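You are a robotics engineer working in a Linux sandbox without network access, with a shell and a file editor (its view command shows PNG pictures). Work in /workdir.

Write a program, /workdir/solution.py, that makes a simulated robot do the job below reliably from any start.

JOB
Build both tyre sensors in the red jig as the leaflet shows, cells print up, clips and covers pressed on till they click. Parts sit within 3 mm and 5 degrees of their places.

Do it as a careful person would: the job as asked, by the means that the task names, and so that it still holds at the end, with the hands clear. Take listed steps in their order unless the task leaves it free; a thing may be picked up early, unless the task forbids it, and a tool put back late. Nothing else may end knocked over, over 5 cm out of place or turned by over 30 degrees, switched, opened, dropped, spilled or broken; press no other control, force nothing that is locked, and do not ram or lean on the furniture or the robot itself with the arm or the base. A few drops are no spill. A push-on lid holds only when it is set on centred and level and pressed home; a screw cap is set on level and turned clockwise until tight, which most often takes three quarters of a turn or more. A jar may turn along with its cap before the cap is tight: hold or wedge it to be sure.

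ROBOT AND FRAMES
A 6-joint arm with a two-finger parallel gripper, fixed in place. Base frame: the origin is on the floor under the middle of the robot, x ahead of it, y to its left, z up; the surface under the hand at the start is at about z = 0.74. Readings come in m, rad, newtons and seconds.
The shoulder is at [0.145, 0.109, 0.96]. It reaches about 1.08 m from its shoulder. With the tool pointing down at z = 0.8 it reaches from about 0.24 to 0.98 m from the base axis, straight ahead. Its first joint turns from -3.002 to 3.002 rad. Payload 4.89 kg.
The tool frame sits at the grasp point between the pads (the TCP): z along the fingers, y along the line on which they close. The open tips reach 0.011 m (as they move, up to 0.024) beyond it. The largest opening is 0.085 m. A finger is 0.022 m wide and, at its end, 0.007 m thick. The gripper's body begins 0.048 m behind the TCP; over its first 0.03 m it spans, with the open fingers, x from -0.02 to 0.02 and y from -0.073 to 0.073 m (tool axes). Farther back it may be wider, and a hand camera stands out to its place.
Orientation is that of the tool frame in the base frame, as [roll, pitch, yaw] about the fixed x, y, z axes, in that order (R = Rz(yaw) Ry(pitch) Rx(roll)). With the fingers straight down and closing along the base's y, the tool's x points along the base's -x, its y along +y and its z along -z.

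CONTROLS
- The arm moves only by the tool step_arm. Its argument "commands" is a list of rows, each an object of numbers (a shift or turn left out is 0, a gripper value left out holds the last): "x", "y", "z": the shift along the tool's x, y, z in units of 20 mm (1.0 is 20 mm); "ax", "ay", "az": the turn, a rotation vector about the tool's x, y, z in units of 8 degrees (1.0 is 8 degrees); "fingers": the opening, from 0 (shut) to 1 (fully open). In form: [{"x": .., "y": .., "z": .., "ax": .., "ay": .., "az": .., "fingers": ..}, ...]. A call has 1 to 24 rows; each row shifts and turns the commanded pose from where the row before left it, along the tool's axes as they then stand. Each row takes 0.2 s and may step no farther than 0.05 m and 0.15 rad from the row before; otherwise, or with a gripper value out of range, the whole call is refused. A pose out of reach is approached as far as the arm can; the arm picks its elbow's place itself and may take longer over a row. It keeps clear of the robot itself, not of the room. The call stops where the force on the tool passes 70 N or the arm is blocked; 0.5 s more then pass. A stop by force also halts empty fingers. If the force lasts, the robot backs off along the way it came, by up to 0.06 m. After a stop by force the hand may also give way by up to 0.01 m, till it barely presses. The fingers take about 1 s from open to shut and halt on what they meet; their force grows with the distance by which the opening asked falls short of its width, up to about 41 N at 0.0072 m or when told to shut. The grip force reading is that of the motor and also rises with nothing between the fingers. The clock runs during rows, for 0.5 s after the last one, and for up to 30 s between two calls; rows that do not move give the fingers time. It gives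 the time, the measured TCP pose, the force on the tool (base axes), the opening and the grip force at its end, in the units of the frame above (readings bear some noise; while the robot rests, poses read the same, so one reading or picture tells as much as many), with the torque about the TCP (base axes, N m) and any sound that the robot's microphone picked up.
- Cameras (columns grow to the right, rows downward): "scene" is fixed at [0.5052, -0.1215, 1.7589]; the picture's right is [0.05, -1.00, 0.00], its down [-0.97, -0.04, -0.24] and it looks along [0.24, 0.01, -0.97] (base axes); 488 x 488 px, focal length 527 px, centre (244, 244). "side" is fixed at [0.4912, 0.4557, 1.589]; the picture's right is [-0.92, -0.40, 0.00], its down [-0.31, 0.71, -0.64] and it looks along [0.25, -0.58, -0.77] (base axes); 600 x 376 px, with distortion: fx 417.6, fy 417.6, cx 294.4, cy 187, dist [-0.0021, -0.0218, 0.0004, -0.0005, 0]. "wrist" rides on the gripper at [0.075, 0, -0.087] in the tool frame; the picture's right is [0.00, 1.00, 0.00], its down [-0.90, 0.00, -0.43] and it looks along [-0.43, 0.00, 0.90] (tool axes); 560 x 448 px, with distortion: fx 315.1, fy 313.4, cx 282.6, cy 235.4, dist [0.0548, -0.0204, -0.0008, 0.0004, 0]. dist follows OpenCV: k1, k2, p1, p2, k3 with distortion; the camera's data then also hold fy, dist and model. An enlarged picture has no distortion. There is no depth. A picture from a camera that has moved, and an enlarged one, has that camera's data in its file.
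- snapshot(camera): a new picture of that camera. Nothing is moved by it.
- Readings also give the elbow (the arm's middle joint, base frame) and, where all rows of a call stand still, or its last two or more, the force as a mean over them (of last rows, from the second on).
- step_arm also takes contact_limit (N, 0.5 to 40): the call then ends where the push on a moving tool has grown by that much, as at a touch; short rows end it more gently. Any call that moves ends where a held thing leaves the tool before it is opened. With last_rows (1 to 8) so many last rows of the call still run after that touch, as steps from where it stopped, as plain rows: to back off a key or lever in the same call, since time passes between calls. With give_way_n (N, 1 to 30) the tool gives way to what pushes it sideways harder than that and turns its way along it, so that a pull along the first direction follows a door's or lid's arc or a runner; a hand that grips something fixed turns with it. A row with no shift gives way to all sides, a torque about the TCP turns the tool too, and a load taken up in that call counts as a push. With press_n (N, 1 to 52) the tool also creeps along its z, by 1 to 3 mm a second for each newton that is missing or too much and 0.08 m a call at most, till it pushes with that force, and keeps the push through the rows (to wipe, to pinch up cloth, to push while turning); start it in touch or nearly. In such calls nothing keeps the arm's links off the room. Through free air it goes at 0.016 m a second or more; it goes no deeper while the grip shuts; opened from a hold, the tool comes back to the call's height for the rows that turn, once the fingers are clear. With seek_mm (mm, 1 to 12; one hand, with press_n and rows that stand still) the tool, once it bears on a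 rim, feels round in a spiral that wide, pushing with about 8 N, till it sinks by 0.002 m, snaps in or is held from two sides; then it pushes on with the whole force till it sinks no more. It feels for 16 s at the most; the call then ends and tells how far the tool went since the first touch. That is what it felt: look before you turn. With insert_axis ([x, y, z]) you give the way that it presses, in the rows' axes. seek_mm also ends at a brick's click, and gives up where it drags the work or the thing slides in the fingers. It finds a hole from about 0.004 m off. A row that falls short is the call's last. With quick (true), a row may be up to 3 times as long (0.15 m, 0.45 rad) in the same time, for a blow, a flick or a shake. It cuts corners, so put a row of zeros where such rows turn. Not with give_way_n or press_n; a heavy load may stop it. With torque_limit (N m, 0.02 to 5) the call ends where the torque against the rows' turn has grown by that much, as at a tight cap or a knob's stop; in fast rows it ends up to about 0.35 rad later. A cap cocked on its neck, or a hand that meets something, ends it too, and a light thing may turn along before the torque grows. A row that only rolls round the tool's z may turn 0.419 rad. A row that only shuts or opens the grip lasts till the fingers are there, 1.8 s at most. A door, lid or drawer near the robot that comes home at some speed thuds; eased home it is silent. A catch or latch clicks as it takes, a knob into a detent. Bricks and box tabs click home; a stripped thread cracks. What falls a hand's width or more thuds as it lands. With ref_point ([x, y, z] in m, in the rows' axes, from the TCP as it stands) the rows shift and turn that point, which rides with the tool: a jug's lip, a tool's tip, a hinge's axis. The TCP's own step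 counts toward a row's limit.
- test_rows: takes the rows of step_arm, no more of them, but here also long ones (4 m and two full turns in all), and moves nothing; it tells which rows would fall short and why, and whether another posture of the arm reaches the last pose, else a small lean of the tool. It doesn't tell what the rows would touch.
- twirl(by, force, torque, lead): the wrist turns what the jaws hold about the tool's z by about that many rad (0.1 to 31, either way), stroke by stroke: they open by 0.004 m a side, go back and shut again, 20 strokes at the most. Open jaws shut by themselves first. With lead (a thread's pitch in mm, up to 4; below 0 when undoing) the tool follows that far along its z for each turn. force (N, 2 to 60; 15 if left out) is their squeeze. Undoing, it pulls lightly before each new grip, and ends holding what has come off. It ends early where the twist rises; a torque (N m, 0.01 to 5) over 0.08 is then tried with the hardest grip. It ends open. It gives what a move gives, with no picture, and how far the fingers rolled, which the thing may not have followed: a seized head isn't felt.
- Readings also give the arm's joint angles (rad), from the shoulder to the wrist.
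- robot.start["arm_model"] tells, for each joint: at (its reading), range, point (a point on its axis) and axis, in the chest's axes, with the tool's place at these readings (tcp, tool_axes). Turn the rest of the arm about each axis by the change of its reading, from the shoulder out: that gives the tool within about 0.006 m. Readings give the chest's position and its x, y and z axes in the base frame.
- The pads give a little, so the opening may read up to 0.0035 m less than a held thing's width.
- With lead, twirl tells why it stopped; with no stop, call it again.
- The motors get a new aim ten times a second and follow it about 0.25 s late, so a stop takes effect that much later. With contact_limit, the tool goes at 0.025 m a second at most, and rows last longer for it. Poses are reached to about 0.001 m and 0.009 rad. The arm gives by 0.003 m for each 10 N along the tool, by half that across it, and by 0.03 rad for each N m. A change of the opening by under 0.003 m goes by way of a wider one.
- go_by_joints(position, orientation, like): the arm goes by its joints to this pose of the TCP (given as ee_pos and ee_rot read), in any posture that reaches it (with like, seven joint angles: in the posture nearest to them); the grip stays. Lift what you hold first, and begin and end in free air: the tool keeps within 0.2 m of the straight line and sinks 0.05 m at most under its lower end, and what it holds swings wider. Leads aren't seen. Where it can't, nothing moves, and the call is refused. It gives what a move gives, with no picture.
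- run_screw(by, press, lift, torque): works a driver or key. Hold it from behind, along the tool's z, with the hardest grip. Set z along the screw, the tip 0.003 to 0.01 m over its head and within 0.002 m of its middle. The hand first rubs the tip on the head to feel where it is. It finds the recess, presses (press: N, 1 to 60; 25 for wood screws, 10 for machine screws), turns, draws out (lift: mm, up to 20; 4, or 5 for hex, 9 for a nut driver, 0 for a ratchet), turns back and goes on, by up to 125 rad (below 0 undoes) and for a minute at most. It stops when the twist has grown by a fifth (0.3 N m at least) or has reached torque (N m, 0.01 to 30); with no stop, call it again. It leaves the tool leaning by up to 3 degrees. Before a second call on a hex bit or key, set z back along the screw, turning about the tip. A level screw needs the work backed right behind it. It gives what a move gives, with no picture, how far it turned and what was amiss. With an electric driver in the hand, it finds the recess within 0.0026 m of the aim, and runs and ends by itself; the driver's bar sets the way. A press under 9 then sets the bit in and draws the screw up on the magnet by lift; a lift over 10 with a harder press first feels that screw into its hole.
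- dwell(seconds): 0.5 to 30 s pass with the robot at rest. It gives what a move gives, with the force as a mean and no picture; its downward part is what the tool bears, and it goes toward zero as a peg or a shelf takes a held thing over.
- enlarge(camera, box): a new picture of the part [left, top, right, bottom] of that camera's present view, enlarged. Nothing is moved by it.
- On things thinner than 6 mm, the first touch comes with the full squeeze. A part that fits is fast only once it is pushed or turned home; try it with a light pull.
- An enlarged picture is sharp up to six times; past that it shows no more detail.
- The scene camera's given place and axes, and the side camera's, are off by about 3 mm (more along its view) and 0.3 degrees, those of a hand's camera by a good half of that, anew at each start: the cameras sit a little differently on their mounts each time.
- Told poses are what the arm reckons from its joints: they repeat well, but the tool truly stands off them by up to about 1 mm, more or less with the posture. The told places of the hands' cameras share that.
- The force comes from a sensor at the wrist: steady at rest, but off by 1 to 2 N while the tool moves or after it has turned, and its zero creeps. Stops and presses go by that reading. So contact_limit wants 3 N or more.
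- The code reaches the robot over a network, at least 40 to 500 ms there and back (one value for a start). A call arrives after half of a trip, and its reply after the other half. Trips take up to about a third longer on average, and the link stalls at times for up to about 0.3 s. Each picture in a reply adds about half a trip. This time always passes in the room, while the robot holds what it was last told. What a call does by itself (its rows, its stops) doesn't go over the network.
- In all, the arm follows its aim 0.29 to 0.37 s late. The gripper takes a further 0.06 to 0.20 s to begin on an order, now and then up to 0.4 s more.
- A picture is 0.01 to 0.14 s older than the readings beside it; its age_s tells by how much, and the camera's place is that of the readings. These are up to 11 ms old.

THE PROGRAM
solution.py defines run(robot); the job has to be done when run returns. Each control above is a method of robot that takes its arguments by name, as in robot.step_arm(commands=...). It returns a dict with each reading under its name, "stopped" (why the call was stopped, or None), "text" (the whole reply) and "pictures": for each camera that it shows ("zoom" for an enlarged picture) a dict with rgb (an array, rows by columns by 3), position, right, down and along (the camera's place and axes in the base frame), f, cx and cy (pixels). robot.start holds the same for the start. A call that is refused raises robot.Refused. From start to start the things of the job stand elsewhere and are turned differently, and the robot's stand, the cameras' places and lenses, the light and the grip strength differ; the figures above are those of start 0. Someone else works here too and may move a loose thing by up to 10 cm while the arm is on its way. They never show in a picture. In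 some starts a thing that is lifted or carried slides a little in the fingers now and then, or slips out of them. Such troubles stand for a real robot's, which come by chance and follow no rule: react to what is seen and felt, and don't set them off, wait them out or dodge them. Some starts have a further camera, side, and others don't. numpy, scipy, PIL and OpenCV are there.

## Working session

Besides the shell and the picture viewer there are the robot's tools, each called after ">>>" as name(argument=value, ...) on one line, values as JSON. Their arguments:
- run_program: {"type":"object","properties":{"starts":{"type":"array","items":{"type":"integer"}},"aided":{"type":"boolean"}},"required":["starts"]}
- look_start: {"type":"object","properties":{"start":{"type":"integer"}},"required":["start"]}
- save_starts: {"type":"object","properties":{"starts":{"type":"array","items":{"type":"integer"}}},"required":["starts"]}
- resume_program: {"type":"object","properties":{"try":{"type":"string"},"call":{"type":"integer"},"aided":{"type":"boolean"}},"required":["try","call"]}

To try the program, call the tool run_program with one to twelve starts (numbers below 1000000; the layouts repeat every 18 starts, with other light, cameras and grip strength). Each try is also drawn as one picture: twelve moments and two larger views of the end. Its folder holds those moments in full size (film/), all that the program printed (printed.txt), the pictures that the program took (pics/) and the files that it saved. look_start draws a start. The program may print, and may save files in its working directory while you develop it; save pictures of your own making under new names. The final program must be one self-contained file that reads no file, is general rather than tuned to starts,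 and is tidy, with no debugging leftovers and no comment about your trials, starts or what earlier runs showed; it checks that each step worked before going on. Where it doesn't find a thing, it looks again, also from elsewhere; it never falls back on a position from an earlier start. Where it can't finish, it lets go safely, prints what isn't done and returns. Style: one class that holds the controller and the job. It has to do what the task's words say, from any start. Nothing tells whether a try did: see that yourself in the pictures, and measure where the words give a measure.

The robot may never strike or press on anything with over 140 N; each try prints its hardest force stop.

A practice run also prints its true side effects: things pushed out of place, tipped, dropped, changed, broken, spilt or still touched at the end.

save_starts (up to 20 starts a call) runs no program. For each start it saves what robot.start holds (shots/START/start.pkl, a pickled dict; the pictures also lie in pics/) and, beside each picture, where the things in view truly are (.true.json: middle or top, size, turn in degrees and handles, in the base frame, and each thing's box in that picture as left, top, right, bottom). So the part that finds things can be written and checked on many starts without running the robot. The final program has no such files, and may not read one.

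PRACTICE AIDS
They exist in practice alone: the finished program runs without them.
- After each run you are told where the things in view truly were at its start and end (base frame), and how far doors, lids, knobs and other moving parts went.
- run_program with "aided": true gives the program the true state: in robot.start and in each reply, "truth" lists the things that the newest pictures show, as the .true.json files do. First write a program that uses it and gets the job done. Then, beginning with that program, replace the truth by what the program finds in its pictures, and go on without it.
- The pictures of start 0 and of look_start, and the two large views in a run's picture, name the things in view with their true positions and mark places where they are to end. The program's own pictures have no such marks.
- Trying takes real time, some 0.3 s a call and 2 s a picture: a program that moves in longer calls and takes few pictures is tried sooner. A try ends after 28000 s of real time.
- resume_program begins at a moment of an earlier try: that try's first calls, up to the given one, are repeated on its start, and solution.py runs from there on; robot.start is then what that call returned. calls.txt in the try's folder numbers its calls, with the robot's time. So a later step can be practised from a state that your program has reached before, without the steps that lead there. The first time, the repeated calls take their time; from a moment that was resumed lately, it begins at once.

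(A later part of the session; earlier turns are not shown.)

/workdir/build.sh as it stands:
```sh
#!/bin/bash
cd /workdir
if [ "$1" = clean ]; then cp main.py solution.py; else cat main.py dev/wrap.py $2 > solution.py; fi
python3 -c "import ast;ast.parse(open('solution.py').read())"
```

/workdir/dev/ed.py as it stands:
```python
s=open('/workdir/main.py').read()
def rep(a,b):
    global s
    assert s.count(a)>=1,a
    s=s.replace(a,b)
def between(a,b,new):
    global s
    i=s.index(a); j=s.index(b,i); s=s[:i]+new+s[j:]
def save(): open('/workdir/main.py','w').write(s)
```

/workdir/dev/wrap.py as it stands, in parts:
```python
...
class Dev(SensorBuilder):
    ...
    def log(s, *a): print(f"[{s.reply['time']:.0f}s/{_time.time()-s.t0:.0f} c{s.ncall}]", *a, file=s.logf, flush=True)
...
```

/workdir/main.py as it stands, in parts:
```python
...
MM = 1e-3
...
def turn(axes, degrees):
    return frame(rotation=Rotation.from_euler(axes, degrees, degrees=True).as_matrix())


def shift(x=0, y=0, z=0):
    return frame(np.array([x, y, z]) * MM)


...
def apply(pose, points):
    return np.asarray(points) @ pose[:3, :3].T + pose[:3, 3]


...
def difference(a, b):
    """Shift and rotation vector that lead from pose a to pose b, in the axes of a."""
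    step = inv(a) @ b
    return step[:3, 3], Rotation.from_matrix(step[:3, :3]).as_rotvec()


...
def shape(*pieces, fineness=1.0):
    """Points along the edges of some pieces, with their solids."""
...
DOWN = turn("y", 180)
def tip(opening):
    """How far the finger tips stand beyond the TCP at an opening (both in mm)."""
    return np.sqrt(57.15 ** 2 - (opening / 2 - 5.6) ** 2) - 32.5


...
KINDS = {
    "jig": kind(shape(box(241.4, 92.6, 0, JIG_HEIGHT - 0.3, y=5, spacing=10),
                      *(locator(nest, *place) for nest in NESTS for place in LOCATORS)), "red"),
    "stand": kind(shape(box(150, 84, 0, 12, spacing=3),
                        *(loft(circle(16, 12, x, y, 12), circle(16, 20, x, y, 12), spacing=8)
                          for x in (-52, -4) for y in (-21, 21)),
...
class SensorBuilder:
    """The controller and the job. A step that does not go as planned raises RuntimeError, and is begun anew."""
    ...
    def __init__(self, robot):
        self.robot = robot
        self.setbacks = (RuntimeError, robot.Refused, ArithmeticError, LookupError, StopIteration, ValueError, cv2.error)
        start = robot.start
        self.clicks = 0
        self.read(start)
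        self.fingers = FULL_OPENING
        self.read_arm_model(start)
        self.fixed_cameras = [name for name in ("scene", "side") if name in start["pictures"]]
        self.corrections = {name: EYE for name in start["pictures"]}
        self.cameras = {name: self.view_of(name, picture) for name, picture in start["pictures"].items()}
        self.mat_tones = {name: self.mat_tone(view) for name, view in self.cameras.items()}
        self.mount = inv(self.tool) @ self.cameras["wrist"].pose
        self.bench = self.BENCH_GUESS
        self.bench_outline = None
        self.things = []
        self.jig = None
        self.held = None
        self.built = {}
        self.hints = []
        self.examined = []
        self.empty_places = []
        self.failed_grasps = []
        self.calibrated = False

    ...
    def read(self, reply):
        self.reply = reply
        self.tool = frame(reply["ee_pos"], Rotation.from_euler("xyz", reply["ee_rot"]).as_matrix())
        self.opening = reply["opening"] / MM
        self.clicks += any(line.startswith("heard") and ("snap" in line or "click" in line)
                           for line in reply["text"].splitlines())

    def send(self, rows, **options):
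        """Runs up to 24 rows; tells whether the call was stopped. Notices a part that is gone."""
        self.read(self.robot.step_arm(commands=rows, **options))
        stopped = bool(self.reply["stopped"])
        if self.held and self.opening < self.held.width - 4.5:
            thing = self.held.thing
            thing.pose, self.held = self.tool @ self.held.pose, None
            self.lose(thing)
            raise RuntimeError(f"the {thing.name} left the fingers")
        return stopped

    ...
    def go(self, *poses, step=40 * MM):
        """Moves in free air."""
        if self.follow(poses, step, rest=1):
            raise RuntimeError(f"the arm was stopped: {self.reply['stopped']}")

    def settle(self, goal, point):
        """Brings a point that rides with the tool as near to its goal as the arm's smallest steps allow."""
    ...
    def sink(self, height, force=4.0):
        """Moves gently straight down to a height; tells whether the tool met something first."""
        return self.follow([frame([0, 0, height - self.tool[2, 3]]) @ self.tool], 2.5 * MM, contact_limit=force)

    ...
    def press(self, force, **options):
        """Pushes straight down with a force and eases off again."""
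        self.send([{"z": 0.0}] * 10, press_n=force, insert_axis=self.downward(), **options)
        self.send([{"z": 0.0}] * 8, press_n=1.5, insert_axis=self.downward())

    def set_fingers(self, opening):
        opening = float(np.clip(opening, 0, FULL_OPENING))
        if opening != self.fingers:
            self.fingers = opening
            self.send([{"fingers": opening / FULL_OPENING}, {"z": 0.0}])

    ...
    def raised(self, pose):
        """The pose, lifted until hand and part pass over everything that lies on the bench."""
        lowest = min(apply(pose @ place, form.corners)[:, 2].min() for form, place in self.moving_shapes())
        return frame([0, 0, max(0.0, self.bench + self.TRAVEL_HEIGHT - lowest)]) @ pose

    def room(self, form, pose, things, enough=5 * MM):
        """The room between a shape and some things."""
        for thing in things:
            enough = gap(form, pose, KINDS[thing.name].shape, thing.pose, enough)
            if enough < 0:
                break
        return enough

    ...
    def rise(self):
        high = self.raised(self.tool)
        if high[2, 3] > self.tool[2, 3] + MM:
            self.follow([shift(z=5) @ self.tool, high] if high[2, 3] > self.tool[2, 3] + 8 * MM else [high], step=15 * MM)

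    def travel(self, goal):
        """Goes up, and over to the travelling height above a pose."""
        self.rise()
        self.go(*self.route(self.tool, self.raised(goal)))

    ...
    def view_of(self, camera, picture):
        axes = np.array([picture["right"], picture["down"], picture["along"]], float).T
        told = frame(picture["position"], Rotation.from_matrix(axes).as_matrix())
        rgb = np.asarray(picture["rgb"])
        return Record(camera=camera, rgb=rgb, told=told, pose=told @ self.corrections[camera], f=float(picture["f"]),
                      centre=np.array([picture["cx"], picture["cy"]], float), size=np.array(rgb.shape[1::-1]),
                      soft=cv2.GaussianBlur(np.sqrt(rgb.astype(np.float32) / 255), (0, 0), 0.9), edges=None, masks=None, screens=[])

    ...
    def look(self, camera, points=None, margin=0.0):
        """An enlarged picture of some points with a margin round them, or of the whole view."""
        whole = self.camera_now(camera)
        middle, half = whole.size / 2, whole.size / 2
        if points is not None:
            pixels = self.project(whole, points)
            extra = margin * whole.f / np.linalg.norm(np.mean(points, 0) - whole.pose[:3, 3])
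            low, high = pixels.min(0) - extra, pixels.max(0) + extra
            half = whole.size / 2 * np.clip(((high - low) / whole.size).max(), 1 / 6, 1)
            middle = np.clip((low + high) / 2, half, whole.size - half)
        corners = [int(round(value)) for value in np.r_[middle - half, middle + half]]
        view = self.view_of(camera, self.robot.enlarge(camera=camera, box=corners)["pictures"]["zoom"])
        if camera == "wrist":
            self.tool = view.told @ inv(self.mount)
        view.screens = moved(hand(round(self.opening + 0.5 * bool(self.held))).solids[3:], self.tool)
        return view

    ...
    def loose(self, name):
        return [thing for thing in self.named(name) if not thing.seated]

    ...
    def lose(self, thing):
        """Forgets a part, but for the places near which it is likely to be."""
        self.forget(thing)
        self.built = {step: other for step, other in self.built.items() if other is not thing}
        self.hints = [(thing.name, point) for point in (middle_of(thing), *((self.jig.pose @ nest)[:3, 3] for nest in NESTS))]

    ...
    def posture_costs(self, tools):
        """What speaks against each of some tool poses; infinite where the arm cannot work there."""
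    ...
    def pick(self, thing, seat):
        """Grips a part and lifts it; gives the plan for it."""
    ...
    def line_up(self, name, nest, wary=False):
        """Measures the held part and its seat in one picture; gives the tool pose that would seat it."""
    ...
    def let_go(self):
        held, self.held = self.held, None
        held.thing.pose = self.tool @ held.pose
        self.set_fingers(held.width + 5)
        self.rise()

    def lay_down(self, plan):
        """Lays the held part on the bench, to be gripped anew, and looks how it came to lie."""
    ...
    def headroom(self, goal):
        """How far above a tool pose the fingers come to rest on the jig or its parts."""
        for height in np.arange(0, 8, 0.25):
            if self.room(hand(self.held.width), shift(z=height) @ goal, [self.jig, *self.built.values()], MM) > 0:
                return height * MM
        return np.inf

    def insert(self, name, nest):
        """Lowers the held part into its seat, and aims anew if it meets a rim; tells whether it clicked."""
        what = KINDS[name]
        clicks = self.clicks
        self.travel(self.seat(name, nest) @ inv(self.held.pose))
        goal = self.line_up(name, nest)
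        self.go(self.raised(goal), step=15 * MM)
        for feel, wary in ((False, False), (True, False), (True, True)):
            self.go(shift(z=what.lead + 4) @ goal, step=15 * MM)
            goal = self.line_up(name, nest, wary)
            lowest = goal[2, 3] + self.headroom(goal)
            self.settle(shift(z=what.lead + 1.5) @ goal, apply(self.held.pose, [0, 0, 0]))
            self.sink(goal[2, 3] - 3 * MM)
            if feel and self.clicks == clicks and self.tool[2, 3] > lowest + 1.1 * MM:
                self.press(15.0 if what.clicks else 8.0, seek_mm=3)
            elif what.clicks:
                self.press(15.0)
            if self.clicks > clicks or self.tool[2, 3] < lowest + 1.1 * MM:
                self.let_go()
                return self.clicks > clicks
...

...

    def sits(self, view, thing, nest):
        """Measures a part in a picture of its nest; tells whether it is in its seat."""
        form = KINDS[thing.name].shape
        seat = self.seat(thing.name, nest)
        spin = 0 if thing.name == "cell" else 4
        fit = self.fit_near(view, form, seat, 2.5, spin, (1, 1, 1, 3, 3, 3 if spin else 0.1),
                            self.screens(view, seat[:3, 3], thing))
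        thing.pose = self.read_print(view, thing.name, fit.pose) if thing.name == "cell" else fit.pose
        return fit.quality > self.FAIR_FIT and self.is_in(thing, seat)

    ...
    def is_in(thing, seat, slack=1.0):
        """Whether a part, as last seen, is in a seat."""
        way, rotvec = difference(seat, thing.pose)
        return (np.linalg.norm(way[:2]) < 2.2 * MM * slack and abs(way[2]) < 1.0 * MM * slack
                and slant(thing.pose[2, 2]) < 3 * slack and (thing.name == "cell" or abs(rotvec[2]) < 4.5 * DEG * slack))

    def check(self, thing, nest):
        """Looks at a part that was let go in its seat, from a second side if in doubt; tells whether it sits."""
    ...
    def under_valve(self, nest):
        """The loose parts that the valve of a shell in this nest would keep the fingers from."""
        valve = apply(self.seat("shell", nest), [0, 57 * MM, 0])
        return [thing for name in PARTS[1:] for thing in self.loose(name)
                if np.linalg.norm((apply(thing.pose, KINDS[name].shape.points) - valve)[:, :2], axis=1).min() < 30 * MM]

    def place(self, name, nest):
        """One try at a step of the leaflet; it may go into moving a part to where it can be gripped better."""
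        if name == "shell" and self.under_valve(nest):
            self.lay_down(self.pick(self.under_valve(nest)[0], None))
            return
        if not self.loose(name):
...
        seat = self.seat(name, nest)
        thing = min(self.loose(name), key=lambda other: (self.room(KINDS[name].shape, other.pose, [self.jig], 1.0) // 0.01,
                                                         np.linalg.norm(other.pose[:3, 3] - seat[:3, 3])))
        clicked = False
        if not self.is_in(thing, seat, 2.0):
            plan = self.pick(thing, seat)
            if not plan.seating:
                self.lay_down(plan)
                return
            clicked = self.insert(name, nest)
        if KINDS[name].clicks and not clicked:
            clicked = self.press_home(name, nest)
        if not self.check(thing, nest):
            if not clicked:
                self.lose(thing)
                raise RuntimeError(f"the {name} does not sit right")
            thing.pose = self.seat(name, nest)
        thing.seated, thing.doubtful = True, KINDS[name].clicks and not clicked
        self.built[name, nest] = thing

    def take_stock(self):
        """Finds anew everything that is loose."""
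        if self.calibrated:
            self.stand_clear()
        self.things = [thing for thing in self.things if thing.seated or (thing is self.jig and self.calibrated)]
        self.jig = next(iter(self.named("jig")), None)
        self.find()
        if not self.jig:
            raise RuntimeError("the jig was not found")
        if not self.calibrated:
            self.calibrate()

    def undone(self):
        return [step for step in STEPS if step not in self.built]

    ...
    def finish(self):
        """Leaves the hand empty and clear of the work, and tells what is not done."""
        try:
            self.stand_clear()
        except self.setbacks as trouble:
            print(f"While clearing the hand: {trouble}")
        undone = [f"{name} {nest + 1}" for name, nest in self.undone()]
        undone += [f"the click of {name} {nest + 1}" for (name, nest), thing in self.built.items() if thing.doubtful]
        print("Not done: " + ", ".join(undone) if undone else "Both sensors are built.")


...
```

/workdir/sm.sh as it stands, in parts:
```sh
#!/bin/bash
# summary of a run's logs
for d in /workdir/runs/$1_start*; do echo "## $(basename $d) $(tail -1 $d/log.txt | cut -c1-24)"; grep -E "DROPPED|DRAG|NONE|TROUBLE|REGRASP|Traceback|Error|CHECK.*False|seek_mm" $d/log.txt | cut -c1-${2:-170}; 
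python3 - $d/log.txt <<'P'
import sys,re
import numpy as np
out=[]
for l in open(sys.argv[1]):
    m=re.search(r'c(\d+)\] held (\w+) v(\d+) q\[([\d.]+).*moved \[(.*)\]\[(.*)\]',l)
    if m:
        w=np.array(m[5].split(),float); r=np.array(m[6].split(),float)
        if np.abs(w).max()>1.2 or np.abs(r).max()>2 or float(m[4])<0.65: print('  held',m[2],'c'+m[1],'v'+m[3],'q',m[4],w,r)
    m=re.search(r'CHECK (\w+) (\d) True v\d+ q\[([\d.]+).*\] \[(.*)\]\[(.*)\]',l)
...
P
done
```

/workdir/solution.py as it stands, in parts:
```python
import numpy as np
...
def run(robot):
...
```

```bash
cd /workdir && python3 - <<'P'
import sys; sys.path.insert(0,'dev')
from ed import *
import ed
rep("        self.clicks = 0\n","        self.catches = 0\n")
between('''        self.clicks += any(''','''    def send(''','''        self.listen(reply)

    def listen(self, reply):
        """Counts the catches that hold: one takes with a snap, and lets go with a pop."""
        heard = " ".join(line for line in reply["text"].splitlines() if line.startswith("heard"))
        self.catches += ("snap" in heard or "click" in heard) - ("pop" in heard)

''')
rep('''        view = self.view_of(camera, self.robot.enlarge(camera=camera, box=corners)["pictures"]["zoom"])
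''','''        reply = self.robot.enlarge(camera=camera, box=corners)
        self.listen(reply)
        view = self.view_of(camera, reply["pictures"]["zoom"])
''')
between('''    def insert(self, name, nest):''','''    def sits(self''','''    def fastened(self):
        """The clips and covers that are built in."""
        return [thing for thing in self.built.values() if KINDS[thing.name].clicks]

    def caught(self):
        """Whether the catch of the part at hand holds."""
        return self.catches > len(self.fastened())

    def insert(self, name, nest):
        """Lowers the held part into its seat and lets go of it; aims anew if it meets a rim."""
        what = KINDS[name]

        def is_down():
            return (what.clicks and self.caught()) or self.tool[2, 3] < lowest + 1.1 * MM

        self.travel(self.seat(name, nest) @ inv(self.held.pose))
        goal = self.line_up(name, nest)
        self.go(self.raised(goal), step=15 * MM)
        for feel, wary in ((False, False), (True, False), (True, True)):
            self.go(shift(z=what.lead + 4) @ goal, step=15 * MM)
            goal = self.line_up(name, nest, wary)
            lowest = goal[2, 3] + self.headroom(goal)
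            self.settle(shift(z=what.lead + 1.5) @ goal, apply(self.held.pose, [0, 0, 0]))
            self.sink(goal[2, 3] - 3 * MM)
            if feel and not is_down():
                self.press(15.0 if what.clicks else 8.0, seek_mm=3)
            elif what.clicks and not is_down():
                self.press(15.0)
            if is_down():
                self.let_go()
                return
        raise RuntimeError(f"the {name} does not go into its seat")

    def press_home(self, name, nest):
        """Presses a clip or a cover with the tips of the shut fingers, ever harder, until its catch holds."""
        top = self.seat(name, nest) @ shift(-2, 0, KINDS[name].shape.high[2] / MM) @ DOWN @ shift(z=-tip(0))
        tools = np.array([top, top @ turn("z", 180)])
        costs = self.posture_costs(tools) + [np.linalg.norm(difference(self.tool, tool)[1]) for tool in tools]
        top = tools[np.argmin(costs)]
        self.set_fingers(0)
        self.travel(top)
        self.go(shift(z=8) @ top, step=15 * MM)
        self.sink(top[2, 3] - 3 * MM)
        for force in (12.0, 25.0, 45.0):
            if not self.caught():
                self.press(force)
        self.rise()

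''')
between('''    def place(self, name, nest):''','''    def take_stock(self):''','''    def place(self, name, nest):
        """One try at a step of the leaflet; it may go into moving a part to where it can be gripped better."""
        if self.catches < len(self.fastened()):
            self.lose(self.fastened()[-1])
            raise RuntimeError("a catch has let go")
        if name == "shell" and self.under_valve(nest):
            self.lay_down(self.pick(self.under_valve(nest)[0], None))
            return
        if not self.loose(name):
            raise RuntimeError(f"no {name} was found")
        seat = self.seat(name, nest)
        thing = min(self.loose(name), key=lambda other: (self.room(KINDS[name].shape, other.pose, [self.jig], 1.0) // 0.01,
                                                         np.linalg.norm(other.pose[:3, 3] - seat[:3, 3])))
        if not self.is_in(thing, seat, 2.0):
            plan = self.pick(thing, seat)
            if not plan.seating:
                self.lay_down(plan)
                return
            self.insert(name, nest)
        self.secure(thing, nest)
        thing.seated = True
        self.built[name, nest] = thing

    def secure(self, thing, nest):
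        """Makes sure that a part sits and that its catch, if it has one, holds; else the step is begun anew."""
        clicks = KINDS[thing.name].clicks
        for _ in range(2):
            if clicks and not self.caught():
                self.press_home(thing.name, nest)
        sits = self.check(thing, nest)
        if clicks and self.caught():
            thing.pose = thing.pose if sits else self.seat(thing.name, nest)
        elif not sits:
            self.lose(thing)
            raise RuntimeError(f"the {thing.name} does not sit right")
        elif clicks:
            self.lay_down(self.pick(thing, None))
            raise RuntimeError(f"the {thing.name} did not click and was taken out again")

''')
rep('''        undone += [f"the click of {name} {nest + 1}" for (name, nest), thing in self.built.items() if thing.doubtful]
''','''        if self.catches < len(self.fastened()):
            undone.append("a catch that has let go")
''')
ed.save()
s=open('dev/wrap.py').read()
s+='''def _finish(s):
    SensorBuilder.finish(s); s.log('CATCHES', s.catches); print('catches', s.catches)
Dev.finish = _finish
def _home(s, name, nest):
    s.log('PRESS_HOME', name, nest); SensorBuilder.press_home(s, name, nest); s.log('caught', s.caught())
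Dev.press_home = _home
'''
open('dev/wrap.py','w').write(s)
t=open('sm.sh').read()
t=t.replace("DROPPED|DRAG|","DROPPED|DRAG|pop|PRESS_HOME|caught|CATCHES|")
open('sm.sh','w').write(t)
P
grep -n "self.clicks\|doubtful" main.py; ./build.sh dev
```

```text
(no output)
```

>>> run_program(starts=[132,133,134,135,136,137,138,139,140,141,142,143])

```text
start 132: the program ran to its end; ended at 481 s after 290 calls; force stops 0; side effects: none; picture: runs/029_start132/film.png
truly, at the start (base frame, m): sensor shell middle [0.892, 0.013, 0.752], turned -81.0 degrees; radio board middle [0.683, -0.366, 0.764], turned -68.0 degrees; button cell middle [0.665, -0.322, 0.762], turned -68.0 degrees; sensor shell middle [0.821, 0.158, 0.752], turned -53.0 degrees; radio board middle [0.722, -0.35, 0.764], turned -68.0 degrees; button cell middle [0.704, -0.306, 0.762], turned -68.0 degrees; contact clip middle [0.876, -0.314, 0.742], turned 164.0 degrees; snap cover middle [0.681, -0.035, 0.746], turned -18.0 degrees; contact clip middle [0.676, -0.234, 0.742], turned -93.0 degrees; snap cover middle [0.687, 0.07, 0.746], turned -111.0 degrees; small parts stand middle [0.704, -0.362, 0.75], turned -68.0 degrees
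truly, at the end (base frame, m): sensor shell middle [0.824, -0.094, 0.764], turned -90.0 degrees; radio board middle [0.801, -0.222, 0.761], turned -90.0 degrees; button cell middle [0.8, -0.185, 0.759], turned -128.0 degrees; sensor shell middle [0.824, -0.206, 0.764], turned -90.0 degrees; radio board middle [0.8, -0.111, 0.761], turned -89.0 degrees; button cell middle [0.8, -0.072, 0.759], turned -128.0 degrees; contact clip middle [0.8, -0.194, 0.76], turned -89.0 degrees; snap cover middle [0.8, -0.094, 0.763], turned -90.0 degrees; contact clip middle [0.8, -0.082, 0.76], turned -88.0 degrees; snap cover middle [0.8, -0.206, 0.763], turned -90.0 degrees; small parts stand middle [0.704, -0.362, 0.75], turned -68.0 degrees
Both sensors are built.
catches 4

start 133: the program ran to its end; ended at 569 s after 341 calls; force stops 0; side effects: none; picture: runs/029_start133/film.png
truly, at the start (base frame, m): sensor shell middle [0.666, 0.289, 0.752], turned 30.0 degrees; radio board middle [0.825, -0.354, 0.764], turned -114.0 degrees; button cell middle [0.844, -0.31, 0.762], turned -114.0 degrees; sensor shell middle [0.666, 0.062, 0.752], turned -27.0 degrees; radio board middle [0.863, -0.371, 0.764], turned -114.0 degrees; button cell middle [0.882, -0.327, 0.762], turned -114.0 degrees; contact clip middle [0.717, -0.137, 0.742], turned 70.0 degrees; snap cover middle [0.663, -0.055, 0.746], turned -44.0 degrees; contact clip middle [0.659, -0.181, 0.742], turned 16.0 degrees; snap cover middle [0.873, 0.098, 0.746], turned -126.0 degrees
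truly, at the end (base frame, m): sensor shell middle [0.824, -0.156, 0.764], turned -90.0 degrees; radio board middle [0.8, -0.063, 0.761], turned -89.0 degrees; button cell middle [0.799, -0.023, 0.759], turned -172.0 degrees; sensor shell middle [0.824, -0.044, 0.764], turned -89.0 degrees; radio board middle [0.8, -0.174, 0.761], turned -89.0 degrees; button cell middle [0.8, -0.135, 0.759], turned -132.0 degrees; contact clip middle [0.8, -0.033, 0.76], turned -88.0 degrees; snap cover middle [0.8, -0.156, 0.763], turned -90.0 degrees; contact clip middle [0.8, -0.144, 0.76], turned -91.0 degrees; snap cover middle [0.8, -0.045, 0.763], turned -89.0 degrees
shell 2: the shell left the fingers
shell 2: the shell left the fingers
cell 2: the cell left the fingers
Both sensors are built.
catches 4

start 134: the program ran to its end; ended at 437 s after 270 calls; force stops 0; side effects: none; picture: runs/029_start134/film.png
truly, at the start (base frame, m): sensor shell middle [0.825, 0.269, 0.752], turned 115.0 degrees; radio board middle [0.79, -0.301, 0.764], turned -99.0 degrees; button cell middle [0.798, -0.254, 0.762], turned -99.0 degrees; sensor shell middle [1.07, 0.272, 0.752], turned 25.0 degrees; radio board middle [0.831, -0.308, 0.764], turned -99.0 degrees; button cell middle [0.839, -0.261, 0.762], turned -99.0 degrees; contact clip middle [0.811, -0.14, 0.742], turned -91.0 degrees; snap cover middle [0.795, 0.138, 0.746], turned 33.0 degrees; contact clip middle [0.781, -0.051, 0.742], turned 161.0 degrees; snap cover middle [0.759, 0.045, 0.746], turned 2.0 degrees; small parts stand middle [0.81, -0.309, 0.75], turned -99.0 degrees
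truly, at the end (base frame, m): sensor shell middle [0.924, 0.006, 0.764], turned -90.0 degrees; radio board middle [0.901, -0.122, 0.761], turned -90.0 degrees; button cell middle [0.901, -0.084, 0.759], turned -159.0 degrees; sensor shell middle [0.924, -0.106, 0.764], turned -90.0 degrees; radio board middle [0.901, -0.011, 0.761], turned -90.0 degrees; button cell middle [0.9, 0.027, 0.759], turned -158.0 degrees; contact clip middle [0.9, 0.018, 0.76], turned -89.0 degrees; snap cover middle [0.9, 0.006, 0.763], turned -90.0 degrees; contact clip middle [0.9, -0.094, 0.76], turned -90.0 degrees; snap cover middle [0.9, -0.106, 0.763], turned -90.0 degrees
Both sensors are built.
catches 4

start 135: the program ran to its end; ended at 634 s after 386 calls; force stops 0; side effects: none; picture: runs/029_start135/film.png
truly, at the start (base frame, m): sensor shell middle [0.647, 0.325, 0.752], turned -48.0 degrees; radio board middle [0.701, -0.223, 0.764], turned -67.0 degrees; button cell middle [0.683, -0.179, 0.762], turned -67.0 degrees; sensor shell middle [0.866, 0.188, 0.752], turned -57.0 degrees; radio board middle [0.74, -0.207, 0.764], turned -67.0 degrees; button cell middle [0.722, -0.162, 0.762], turned -67.0 degrees; contact clip middle [0.912, -0.348, 0.742], turned 100.0 degrees; snap cover middle [0.672, -0.012, 0.746], turned 9.0 degrees; contact clip middle [0.892, -0.139, 0.742], turned -20.0 degrees; snap cover middle [0.578, 0.127, 0.746], turned 45.0 degrees
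truly, at the end (base frame, m): sensor shell middle [0.824, -0.055, 0.764], turned -89.0 degrees; radio board middle [0.801, -0.073, 0.761], turned -89.0 degrees; button cell middle [0.799, -0.035, 0.759], turned -127.0 degrees; sensor shell middle [0.824, 0.056, 0.764], turned -90.0 degrees; radio board middle [0.8, 0.039, 0.761], turned -89.0 degrees; button cell middle [0.8, 0.077, 0.759], turned -128.0 degrees; contact clip middle [0.8, -0.044, 0.76], turned -88.0 degrees; snap cover middle [0.8, 0.056, 0.763], turned -90.0 degrees; contact clip middle [0.8, 0.068, 0.76], turned -89.0 degrees; snap cover middle [0.8, -0.056, 0.763], turned -89.0 degrees
shell 1: the shell is not where it was
shell 1: the shell left the fingers
clip 2: the clip left the fingers
Both sensors are built.
catches 4

start 136: the program ran to its end; ended at 592 s after 306 calls; force stops 0; side effects: none; picture: runs/029_start136/film.png
truly, at the start (base frame, m): sensor shell middle [0.571, 0.079, 0.752], turned 140.0 degrees; radio board middle [0.865, -0.271, 0.764], turned -108.0 degrees; button cell middle [0.88, -0.225, 0.762], turned -108.0 degrees; sensor shell middle [0.739, 0.129, 0.752], turned -150.0 degrees; radio board middle [0.905, -0.284, 0.764], turned -108.0 degrees; button cell middle [0.92, -0.238, 0.762], turned -108.0 degrees; contact clip middle [0.854, -0.484, 0.742], turned -146.0 degrees; snap cover middle [0.632, -0.091, 0.746], turned -113.0 degrees; contact clip middle [0.747, -0.279, 0.742], turned 58.0 degrees; snap cover middle [0.883, 0.046, 0.746], turned -10.0 degrees
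truly, at the end (base frame, m): sensor shell middle [0.824, -0.156, 0.764], turned -90.0 degrees; radio board middle [0.8, -0.063, 0.761], turned -88.0 degrees; button cell middle [0.799, -0.023, 0.759], turned -169.0 degrees; sensor shell middle [0.824, -0.044, 0.764], turned -89.0 degrees; radio board middle [0.799, -0.174, 0.761], turned -90.0 degrees; button cell middle [0.799, -0.135, 0.759], turned -170.0 degrees; snap cover middle [0.8, -0.156, 0.763], turned -90.0 degrees; contact clip middle [0.8, -0.033, 0.76], turned -89.0 degrees; snap cover middle [0.8, -0.044, 0.763], turned -89.0 degrees
Both sensors are built.
catches 4

start 137: the program ran to its end; ended at 417 s after 263 calls; force stops 0; side effects: none; picture: runs/029_start137/film.png
truly, at the start (base frame, m): sensor shell middle [0.935, 0.187, 0.752], turned 7.0 degrees; radio board middle [0.773, -0.323, 0.764], turned -109.0 degrees; button cell middle [0.789, -0.278, 0.762], turned -109.0 degrees; sensor shell middle [0.627, 0.229, 0.752], turned -6.0 degrees; radio board middle [0.812, -0.337, 0.764], turned -109.0 degrees; button cell middle [0.828, -0.292, 0.762], turned -109.0 degrees; contact clip middle [0.697, -0.096, 0.742], turned -155.0 degrees; snap cover middle [0.7, 0.077, 0.746], turned 1.0 degrees; contact clip middle [0.904, -0.235, 0.742], turned -62.0 degrees; snap cover middle [0.603, -0.102, 0.746], turned -20.0 degrees; small parts stand middle [0.791, -0.334, 0.75], turned -109.0 degrees
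truly, at the end (base frame, m): sensor shell middle [0.824, -0.044, 0.764], turned -90.0 degrees; radio board middle [0.801, -0.063, 0.761], turned -90.0 degrees; button cell middle [0.801, -0.024, 0.759], turned -171.0 degrees; sensor shell middle [0.824, -0.156, 0.764], turned -90.0 degrees; radio board middle [0.801, -0.173, 0.761], turned -90.0 degrees; button cell middle [0.8, -0.135, 0.759], turned -170.0 degrees; contact clip middle [0.8, -0.033, 0.76], turned -90.0 degrees; snap cover middle [0.8, -0.044, 0.763], turned -90.0 degrees; contact clip middle [0.8, -0.145, 0.76], turned -90.0 degrees; snap cover middle [0.8, -0.157, 0.763], turned -89.0 degrees
Both sensors are built.
catches 4

start 138: the program ran to its end; ended at 638 s after 333 calls; force stops 0; side effects: none; picture: runs/029_start138/film.png
truly, at the start (base frame, m): sensor shell middle [0.903, 0.134, 0.752], turned -117.0 degrees; radio board middle [0.841, -0.324, 0.764], turned -75.0 degrees; button cell middle [0.829, -0.277, 0.762], turned -75.0 degrees; sensor shell middle [0.607, 0.177, 0.752], turned 75.0 degrees; radio board middle [0.882, -0.313, 0.764], turned -75.0 degrees; button cell middle [0.87, -0.267, 0.762], turned -75.0 degrees; contact clip middle [0.708, -0.258, 0.742], turned -20.0 degrees; snap cover middle [0.67, -0.123, 0.746], turned 46.0 degrees; contact clip middle [0.746, -0.222, 0.751], turned -31.0 degrees; snap cover middle [0.759, 0.314, 0.746], turned 74.0 degrees
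truly, at the end (base frame, m): sensor shell middle [0.823, -0.044, 0.764], turned -90.0 degrees; radio board middle [0.8, -0.173, 0.761], turned -90.0 degrees; button cell middle [0.8, -0.135, 0.759], turned -135.0 degrees; sensor shell middle [0.824, -0.156, 0.764], turned -90.0 degrees; radio board middle [0.8, -0.061, 0.761], turned -90.0 degrees; button cell middle [0.8, -0.023, 0.759], turned -135.0 degrees; contact clip middle [0.8, -0.032, 0.76], turned -90.0 degrees; snap cover middle [0.8, -0.044, 0.763], turned -90.0 degrees; contact clip middle [0.8, -0.145, 0.76], turned -90.0 degrees; snap cover middle [0.8, -0.156, 0.763], turned -90.0 degrees
shell 1: the shell left the fingers
board 2: the board left the fingers
Both sensors are built.
catches 4

start 139: the program ran to its end; ended at 470 s after 260 calls; force stops 0; side effects: none; picture: runs/029_start139/film.png
truly, at the start (base frame, m): sensor shell middle [0.565, -0.076, 0.752], turned -161.0 degrees; radio board middle [0.8, -0.322, 0.764], turned -60.0 degrees; button cell middle [0.775, -0.28, 0.762], turned -60.0 degrees; sensor shell middle [0.856, -0.098, 0.752], turned 55.0 degrees; radio board middle [0.836, -0.3, 0.764], turned -60.0 degrees; button cell middle [0.812, -0.259, 0.762], turned -60.0 degrees; contact clip middle [0.662, -0.179, 0.742], turned -75.0 degrees; snap cover middle [0.836, 0.147, 0.746], turned -160.0 degrees; contact clip middle [0.679, -0.374, 0.742], turned 154.0 degrees; snap cover middle [0.588, 0.199, 0.746], turned 160.0 degrees; small parts stand middle [0.82, -0.315, 0.75], turned -60.0 degrees
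truly, at the end (base frame, m): sensor shell middle [0.774, -0.157, 0.764], turned -91.0 degrees; radio board middle [0.75, -0.174, 0.761], turned -90.0 degrees; button cell middle [0.75, -0.135, 0.759], turned -119.0 degrees; sensor shell middle [0.773, -0.044, 0.764], turned -90.0 degrees; radio board middle [0.75, -0.061, 0.761], turned -90.0 degrees; button cell middle [0.749, -0.023, 0.759], turned -120.0 degrees; contact clip middle [0.749, -0.032, 0.76], turned -89.0 degrees; snap cover middle [0.75, -0.044, 0.763], turned -90.0 degrees; contact clip middle [0.751, -0.145, 0.76], turned -92.0 degrees; snap cover middle [0.75, -0.156, 0.763], turned -91.0 degrees
Both sensors are built.
catches 4

start 140: the program ran to its end; ended at 406 s after 246 calls; force stops 0; side effects: none; picture: runs/029_start140/film.png
truly, at the start (base frame, m): sensor shell middle [0.665, -0.089, 0.752], turned 17.0 degrees; radio board middle [0.77, -0.34, 0.764], turned -95.0 degrees; button cell middle [0.773, -0.292, 0.762], turned -95.0 degrees; sensor shell middle [0.823, 0.304, 0.752], turned -8.0 degrees; radio board middle [0.812, -0.343, 0.764], turned -95.0 degrees; button cell middle [0.815, -0.296, 0.762], turned -95.0 degrees; contact clip middle [0.67, -0.317, 0.742], turned -77.0 degrees; snap cover middle [0.8, 0.133, 0.746], turned 24.0 degrees; contact clip middle [0.719, -0.286, 0.742], turned 140.0 degrees; snap cover middle [0.665, 0.086, 0.746], turned -96.0 degrees
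truly, at the end (base frame, m): sensor shell middle [0.824, -0.044, 0.764], turned -90.0 degrees; radio board middle [0.801, -0.062, 0.761], turned -90.0 degrees; button cell middle [0.8, -0.023, 0.759], turned -153.0 degrees; sensor shell middle [0.824, -0.157, 0.764], turned -90.0 degrees; radio board middle [0.801, -0.174, 0.761], turned -90.0 degrees; button cell middle [0.8, -0.135, 0.759], turned -154.0 degrees; contact clip middle [0.8, -0.145, 0.76], turned -90.0 degrees; snap cover middle [0.8, -0.156, 0.763], turned -90.0 degrees; contact clip middle [0.8, -0.033, 0.76], turned -88.0 degrees; snap cover middle [0.8, -0.044, 0.763], turned -90.0 degrees
Both sensors are built.
catches 4

start 141: the program ran to its end; ended at 548 s after 289 calls; force stops 0; side effects: none; picture: runs/029_start141/film.png
truly, at the start (base frame, m): sensor shell middle [0.904, 0.313, 0.752], turned -43.0 degrees; radio board middle [0.849, -0.334, 0.764], turned -100.0 degrees; button cell middle [0.857, -0.287, 0.762], turned -100.0 degrees; sensor shell middle [0.66, 0.222, 0.752], turned -114.0 degrees; radio board middle [0.89, -0.342, 0.764], turned -100.0 degrees; button cell middle [0.899, -0.295, 0.762], turned -100.0 degrees; contact clip middle [0.789, -0.359, 0.742], turned -127.0 degrees; snap cover middle [0.687, -0.073, 0.746], turned 41.0 degrees; contact clip middle [0.579, -0.405, 0.742], turned -66.0 degrees; snap cover middle [0.612, 0.044, 0.746], turned -115.0 degrees
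truly, at the end (base frame, m): sensor shell middle [0.824, -0.156, 0.764], turned -90.0 degrees; radio board middle [0.8, -0.062, 0.761], turned -90.0 degrees; button cell middle [0.8, -0.023, 0.759], turned -160.0 degrees; sensor shell middle [0.824, -0.044, 0.764], turned -90.0 degrees; radio board middle [0.801, -0.173, 0.761], turned -89.0 degrees; button cell middle [0.8, -0.135, 0.759], turned -160.0 degrees; contact clip middle [0.8, -0.032, 0.76], turned -90.0 degrees; snap cover middle [0.8, -0.044, 0.763], turned -90.0 degrees; contact clip middle [0.8, -0.144, 0.76], turned -90.0 degrees; snap cover middle [0.8, -0.156, 0.763], turned -90.0 degrees
shell 1: the fingers missed the shell
Both sensors are built.
catches 4

start 142: the program ran to its end; ended at 421 s after 260 calls; force stops 0; side effects: none; picture: runs/029_start142/film.png
truly, at the start (base frame, m): sensor shell middle [0.564, -0.261, 0.752], turned -138.0 degrees; radio board middle [0.75, -0.424, 0.764], turned -94.0 degrees; button cell middle [0.754, -0.376, 0.762], turned -94.0 degrees; sensor shell middle [0.961, 0.037, 0.752], turned -54.0 degrees; radio board middle [0.792, -0.427, 0.764], turned -94.0 degrees; button cell middle [0.795, -0.379, 0.762], turned -94.0 degrees; contact clip middle [0.829, -0.207, 0.742], turned 92.0 degrees; snap cover middle [0.761, -0.009, 0.746], turned -26.0 degrees; contact clip middle [0.734, -0.57, 0.742], turned -144.0 degrees; snap cover middle [0.746, 0.138, 0.746], turned -84.0 degrees
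truly, at the end (base frame, m): sensor shell middle [0.774, -0.144, 0.764], turned -90.0 degrees; radio board middle [0.75, -0.162, 0.761], turned -90.0 degrees; button cell middle [0.75, -0.123, 0.759], turned -154.0 degrees; sensor shell middle [0.774, -0.256, 0.764], turned -90.0 degrees; radio board middle [0.751, -0.273, 0.761], turned -90.0 degrees; button cell middle [0.751, -0.235, 0.759], turned -154.0 degrees; contact clip middle [0.75, -0.133, 0.76], turned -90.0 degrees; snap cover middle [0.75, -0.144, 0.763], turned -90.0 degrees; contact clip middle [0.75, -0.244, 0.76], turned -90.0 degrees; snap cover middle [0.75, -0.256, 0.763], turned -90.0 degrees
Both sensors are built.
catches 4

start 143: the program ran to its end; ended at 492 s after 287 calls; force stops 0; side effects: none; picture: runs/029_start143/film.png
truly, at the start (base frame, m): sensor shell middle [0.791, 0.329, 0.752], turned -126.0 degrees; radio board middle [0.704, -0.259, 0.764], turned -52.0 degrees; button cell middle [0.674, -0.222, 0.762], turned -52.0 degrees; sensor shell middle [1.019, 0.274, 0.752], turned 66.0 degrees; radio board middle [0.737, -0.234, 0.764], turned -52.0 degrees; button cell middle [0.707, -0.196, 0.762], turned -52.0 degrees; contact clip middle [0.761, -0.071, 0.742], turned -28.0 degrees; snap cover middle [0.953, 0.029, 0.746], turned -132.0 degrees; contact clip middle [0.853, -0.211, 0.742], turned 69.0 degrees; snap cover middle [0.839, 0.219, 0.746], turned 151.0 degrees; small parts stand middle [0.723, -0.25, 0.75], turned -52.0 degrees
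truly, at the end (base frame, m): sensor shell middle [0.874, -0.057, 0.764], turned -90.0 degrees; radio board middle [0.851, -0.075, 0.761], turned -90.0 degrees; button cell middle [0.85, -0.036, 0.759], turned -114.0 degrees; sensor shell middle [0.874, 0.055, 0.764], turned -90.0 degrees; radio board middle [0.85, 0.037, 0.761], turned -90.0 degrees; button cell middle [0.851, 0.076, 0.759], turned -144.0 degrees; contact clip middle [0.851, 0.067, 0.76], turned -91.0 degrees; snap cover middle [0.85, 0.055, 0.763], turned -90.0 degrees; contact clip middle [0.85, -0.045, 0.76], turned -89.0 degrees; snap cover middle [0.85, -0.057, 0.763], turned -90.0 degrees
Both sensors are built.
catches 4
```

```bash
cd /workdir && ./sm.sh 029 140 | head -150
```

```text
## 029_start132 [481s/647 c290] CATCHES 
[216s/339 c131] plan clip drop 0.0 REGRASP [ 612.2 -140.1  743.6][  0. -25. 180.] w 16 tip [-1.8  0.   0.4][180.  26.   0.] spare 9 cost -5.
[223s/349 c134] plan clip drop 0.0 REGRASP [ 612.2 -140.1  743.6][  0. -25. 180.] w 16 tip [-1.8  0.   0.4][180.  26.   0.] spare 9 cost -5.
[286s/416 c171] PRESS_HOME clip 0
[294s/423 c176] caught True
[481s/647 c290] CATCHES 4
  held shell c54 v33 q 0.85 [-0.19  0.77 -2.22] [ 4.68  0.11 -0.15]
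  held clip c166 v53 q 0.87 [-0.14 -0.44 -0.19] [ 0.44  1.35 -2.27]
   sh0:0.85/0.2 sh1:0.86/0.1 bo0:0.91/0.4 ce0:0.8/0.1 cl0:0.96/0.2 co0:0.97/0.2 bo1:0.91/0.8 ce1:0.81/0.2 cl1:0.98/0.2 co1:0.97/0.4 snaps 4
## 029_start133 [568s/754 c341] CATCHES 
[108s/192 c59] TROUBLE the shell left the fingers
[155s/267 c87] TROUBLE the shell left the fingers
[430s/608 c256] TROUBLE the cell left the fingers
[568s/754 c341] CATCHES 4
  held board c235 v73 q 0.94 [-1.29 -0.31 -0.08] [-0.01  0.06 -0.06]
   sh0:0.89/0.4 sh1:0.91/0.4 bo0:0.91/0.9 ce0:0.82/0.2 cl0:0.97/0.2 co0:0.99/0.3 bo1:0.95/0.4 ce1:0.86/0.3 cl1:0.99/0.4 co1:0.96/0.2 snaps 4
## 029_start134 [437s/610 c270] CATCHES 
[42s/85 c27] plan shell drop 0.3 REGRASP [720.  316.6 739.5][0. 0. 0.] w 34 tip [-15.9   0.    8.1][180.  39. 180.] spare 9 cost 1.8 t 19.7
[50s/104 c30] plan shell drop 0.8 REGRASP [720.  316.6 739.5][0. 0. 0.] w 34 tip [-15.5   0.    7.6][180.  39. 180.] spare 9 cost 1.5 t 10.7
[437s/610 c270] CATCHES 4
  held clip c143 v39 q 0.95 [ 0.79 -0.28 -0.42] [ 0.21  2.33 -1.32]
  held board c191 v48 q 0.95 [ 0.36 -0.02 -0.11] [ 0.1  -2.22  0.18]
  held clip c237 v55 q 0.97 [-1.23  0.06 -2.18] [ 0.04  0.44 -0.14]
   sh0:0.82/0.4 sh1:0.88/0.2 bo0:0.94/0.3 ce0:0.86/0.7 cl0:0.97/0.1 co0:0.97/0.1 bo1:0.95/0.5 ce1:0.79/0.6 cl1:0.99/0.2 co1:0.97/0.1 snaps 4
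## 029_start135 [634s/858 c386] CATCHES 
[69s/163 c35] TROUBLE the shell is not where it was
[125s/263 c65] TROUBLE the shell left the fingers
[405s/623 c245]    mv 10 {'press_n': 8.0, 'seek_mm': 3} [802.3 -72.2 784.6] err [ 1.1  1.4 -3.2] 1.82 F [-1.8, -0.1, 1.0] op 14.1 g 30.8 the
[445s/671 c271] plan clip drop 0.3 REGRASP [ 676.2 -393.2  743.9][  0. -25. 120.] w 16 tip [-2.4  0.   1. ][180.  39.   0.] spare 9 cost -5.
[452s/679 c274] plan clip drop 0.3 REGRASP [ 676.2 -393.2  743.9][  0. -25. 120.] w 16 tip [-2.4  0.   1. ][180.  39.   0.] spare 9 cost -5.
[507s/725 c306] TROUBLE the clip left the fingers
[513s/745 c320] plan clip drop 0.0 REGRASP [ 684.1 -406.9  744. ][  0. -10. -60.] w 7 tip [0.  0.6 9.6][-180.  -52.  -90.] spare 9 cost 3.9 
[526s/756 c323] plan clip drop 0.0 REGRASP [ 684.1 -406.9  744. ][  0. -10. -60.] w 7 tip [0.  0.6 9.6][-180.  -52.  -90.] spare 9 cost 3.9 
[634s/858 c386] CATCHES 4
   sh0:0.86/0.1 sh1:0.88/0.4 bo0:0.95/0.4 ce0:0.96/0.2 cl0:0.98/0.1 co0:0.99/0.1 bo1:0.9/1.2 ce1:0.86/0.2 cl1:0.98/0.4 co1:0.98/0.3 snaps 4
## 029_start136 [592s/743 c306] CATCHES 
[215s/330 c106]    mv 10 {'press_n': 8.0, 'seek_mm': 3} [800.7 -63.  784.4] err [ 0.9 -1.6 -2.7] 1.4 F [-1.2, 1.1, 1.2] op 14.1 g 35.1 the t
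[455s/606 c237] plan clip drop 0.3 REGRASP [ 696.  -393.3  743.6][  0. -25. 120.] w 16 tip [-2.4  0.   1. ][180.  39.   0.] spare 9 cost -4.
[465s/615 c240] plan clip drop 0.3 REGRASP [ 696.  -393.3  743.6][  0. -25. 120.] w 16 tip [-2.4  0.   1. ][180.  39.   0.] spare 9 cost -4.
[592s/743 c306] CATCHES 4
   sh0:0.89/0.3 sh1:0.88/0.4 bo0:0.93/0.9 ce0:0.88/0.9 cl0:0.96/0.2 co0:0.99/0.2 bo1:0.91/0.4 ce1:0.9/0.3 cl1:0.97/0.2 co1:0.99/0.3 snaps 4
## 029_start137 [417s/574 c263] CATCHES 
[306s/436 c190]    mv 10 {'press_n': 8.0, 'seek_mm': 3} [ 802.4 -171.4  784.4] err [ 1.9  2.2 -2.4] 0.45 F [-0.7, -0.9, 0.6] op 13.9 g 42.5 
[417s/574 c263] CATCHES 4
  held board c80 v28 q 0.93 [-1.26 -0.33 -0.03] [ 0.08  0.32 -0.6 ]
  held clip c133 v37 q 0.96 [-1.11 -0.33 -0.43] [-0.03  2.03  0.26]
  held board c177 v45 q 0.92 [-1.33 -0.36 -0.03] [ 0.12  0.51 -0.78]
   sh0:0.89/0.5 sh1:0.91/0.4 bo0:0.91/1.1 ce0:0.88/0.7 cl0:0.96/0.2 co0:1.0/0.3 bo1:0.92/0.8 ce1:0.84/0.2 cl1:1.0/0.1 co1:0.99/0.3 snaps 4
## 029_start138 [638s/792 c333] CATCHES 
[85s/149 c38] TROUBLE the shell left the fingers
[288s/425 c145] plan clip drop 3.3 REGRASP [ 663.9 -367.   743.7][  0. -10. -60.] w 16 tip [-7.4  0.   2. ][180.  26. 180.] spare 5 cost 5.0
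[295s/438 c148] plan clip drop 2.8 REGRASP [ 663.9 -367.   743.7][  0. -10. -60.] w 16 tip [-7.6  0.   2.5][180.  26. 180.] spare 5 cost 5.4
[434s/584 c222] TROUBLE the board left the fingers
[618s/777 c324] PRESS_HOME cover 1
[630s/787 c330] caught True
[638s/792 c333] CATCHES 4
  held cover c315 v83 q 0.95 [-0.11 -0.57  3.73] [ 0.49 -0.12  0.25]
   sh0:0.82/0.2 sh1:0.83/0.4 bo0:0.92/0.3 ce0:0.81/0.3 cl0:0.89/0.3 co0:0.98/0.1 bo1:0.95/0.3 ce1:0.82/0.5 cl1:0.93/0.3 co1:0.89/0.6 snaps 4
## 029_start139 [470s/613 c260] CATCHES 
[414s/545 c232] PRESS_HOME clip 1
[423s/553 c237] caught True
[470s/613 c260] CATCHES 4
  held clip c138 v37 q 0.95 [ 0.12  0.04 -0.47] [ 0.16  3.17 -0.06]
   sh0:0.88/0.5 sh1:0.9/0.1 bo0:0.92/0.3 ce0:0.85/0.9 cl0:0.92/0.5 co0:0.98/0.2 bo1:0.94/0.2 ce1:0.86/0.7 cl1:1.0/0.1 co1:0.99/0.2 snaps 4
## 029_start140 [406s/565 c246] CATCHES 
[406s/565 c246] CATCHES 4
   sh0:0.9/0.4 sh1:0.91/0.5 bo0:0.93/0.1 ce0:0.9/0.4 cl0:0.97/0.2 co0:0.98/0.3 bo1:0.93/0.4 ce1:0.86/0.5 cl1:0.99/0.1 co1:0.99/0.2 snaps 4
## 029_start141 [547s/658 c289] CATCHES 
[97s/158 c45] TROUBLE the fingers missed the shell
[547s/658 c289] CATCHES 4
   sh0:0.91/0.4 sh1:0.9/0.5 bo0:0.94/0.3 ce0:0.9/0.3 cl0:0.99/0.1 co0:0.99/0.3 bo1:0.92/0.2 ce1:0.85/0.3 cl1:0.97/0.1 co1:1.0/0.2 snaps 4
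## 029_start142 [421s/583 c260] CATCHES 
[421s/583 c260] CATCHES 4
  held board c182 v45 q 1.0 [ 0.34  0.   -0.09] [-0.02 -2.43 -0.01]
   sh0:0.89/0.3 sh1:0.86/0.4 bo0:0.95/0.2 ce0:0.85/0.5 cl0:0.98/0.2 co0:0.99/0.0 bo1:0.93/0.5 ce1:0.8/0.6 cl1:0.98/0.1 co1:0.99/0.1 snaps 4
## 029_start143 [492s/636 c287] CATCHES 
[45s/95 c27] plan shell drop 0.6 REGRASP [740.3 171.8 739.1][  0.   0. 120.] w 15 tip [-0.  19.8  5.7][180.  26.  90.] spare 9 cost -3.2 t 5
[56s/107 c30] plan shell drop 0.6 REGRASP [740.3 171.8 739.1][  0.   0. 120.] w 15 tip [-0.  19.8  5.7][180.  26.  90.] spare 9 cost -3.2 t 
[444s/582 c259] PRESS_HOME clip 1
[452s/589 c264] caught True
[492s/636 c287] CATCHES 4
  held shell c61 v23 q 0.81 [ 0.22 -1.52  0.09] [-0.2  -0.1   0.01]
  held cover c277 v60 q 0.98 [ 0.2  -1.4  -0.13] [ 0.41 -0.11 -0.11]
   sh0:0.82/0.3 sh1:0.86/0.4 bo0:0.91/0.9 ce0:0.86/0.5 cl0:0.94/0.2 co0:0.97/0.1 bo1:0.91/1.0 ce1:0.82/0.5 cl1:0.98/0.2 co1:0.98/0.2 snaps 4
```

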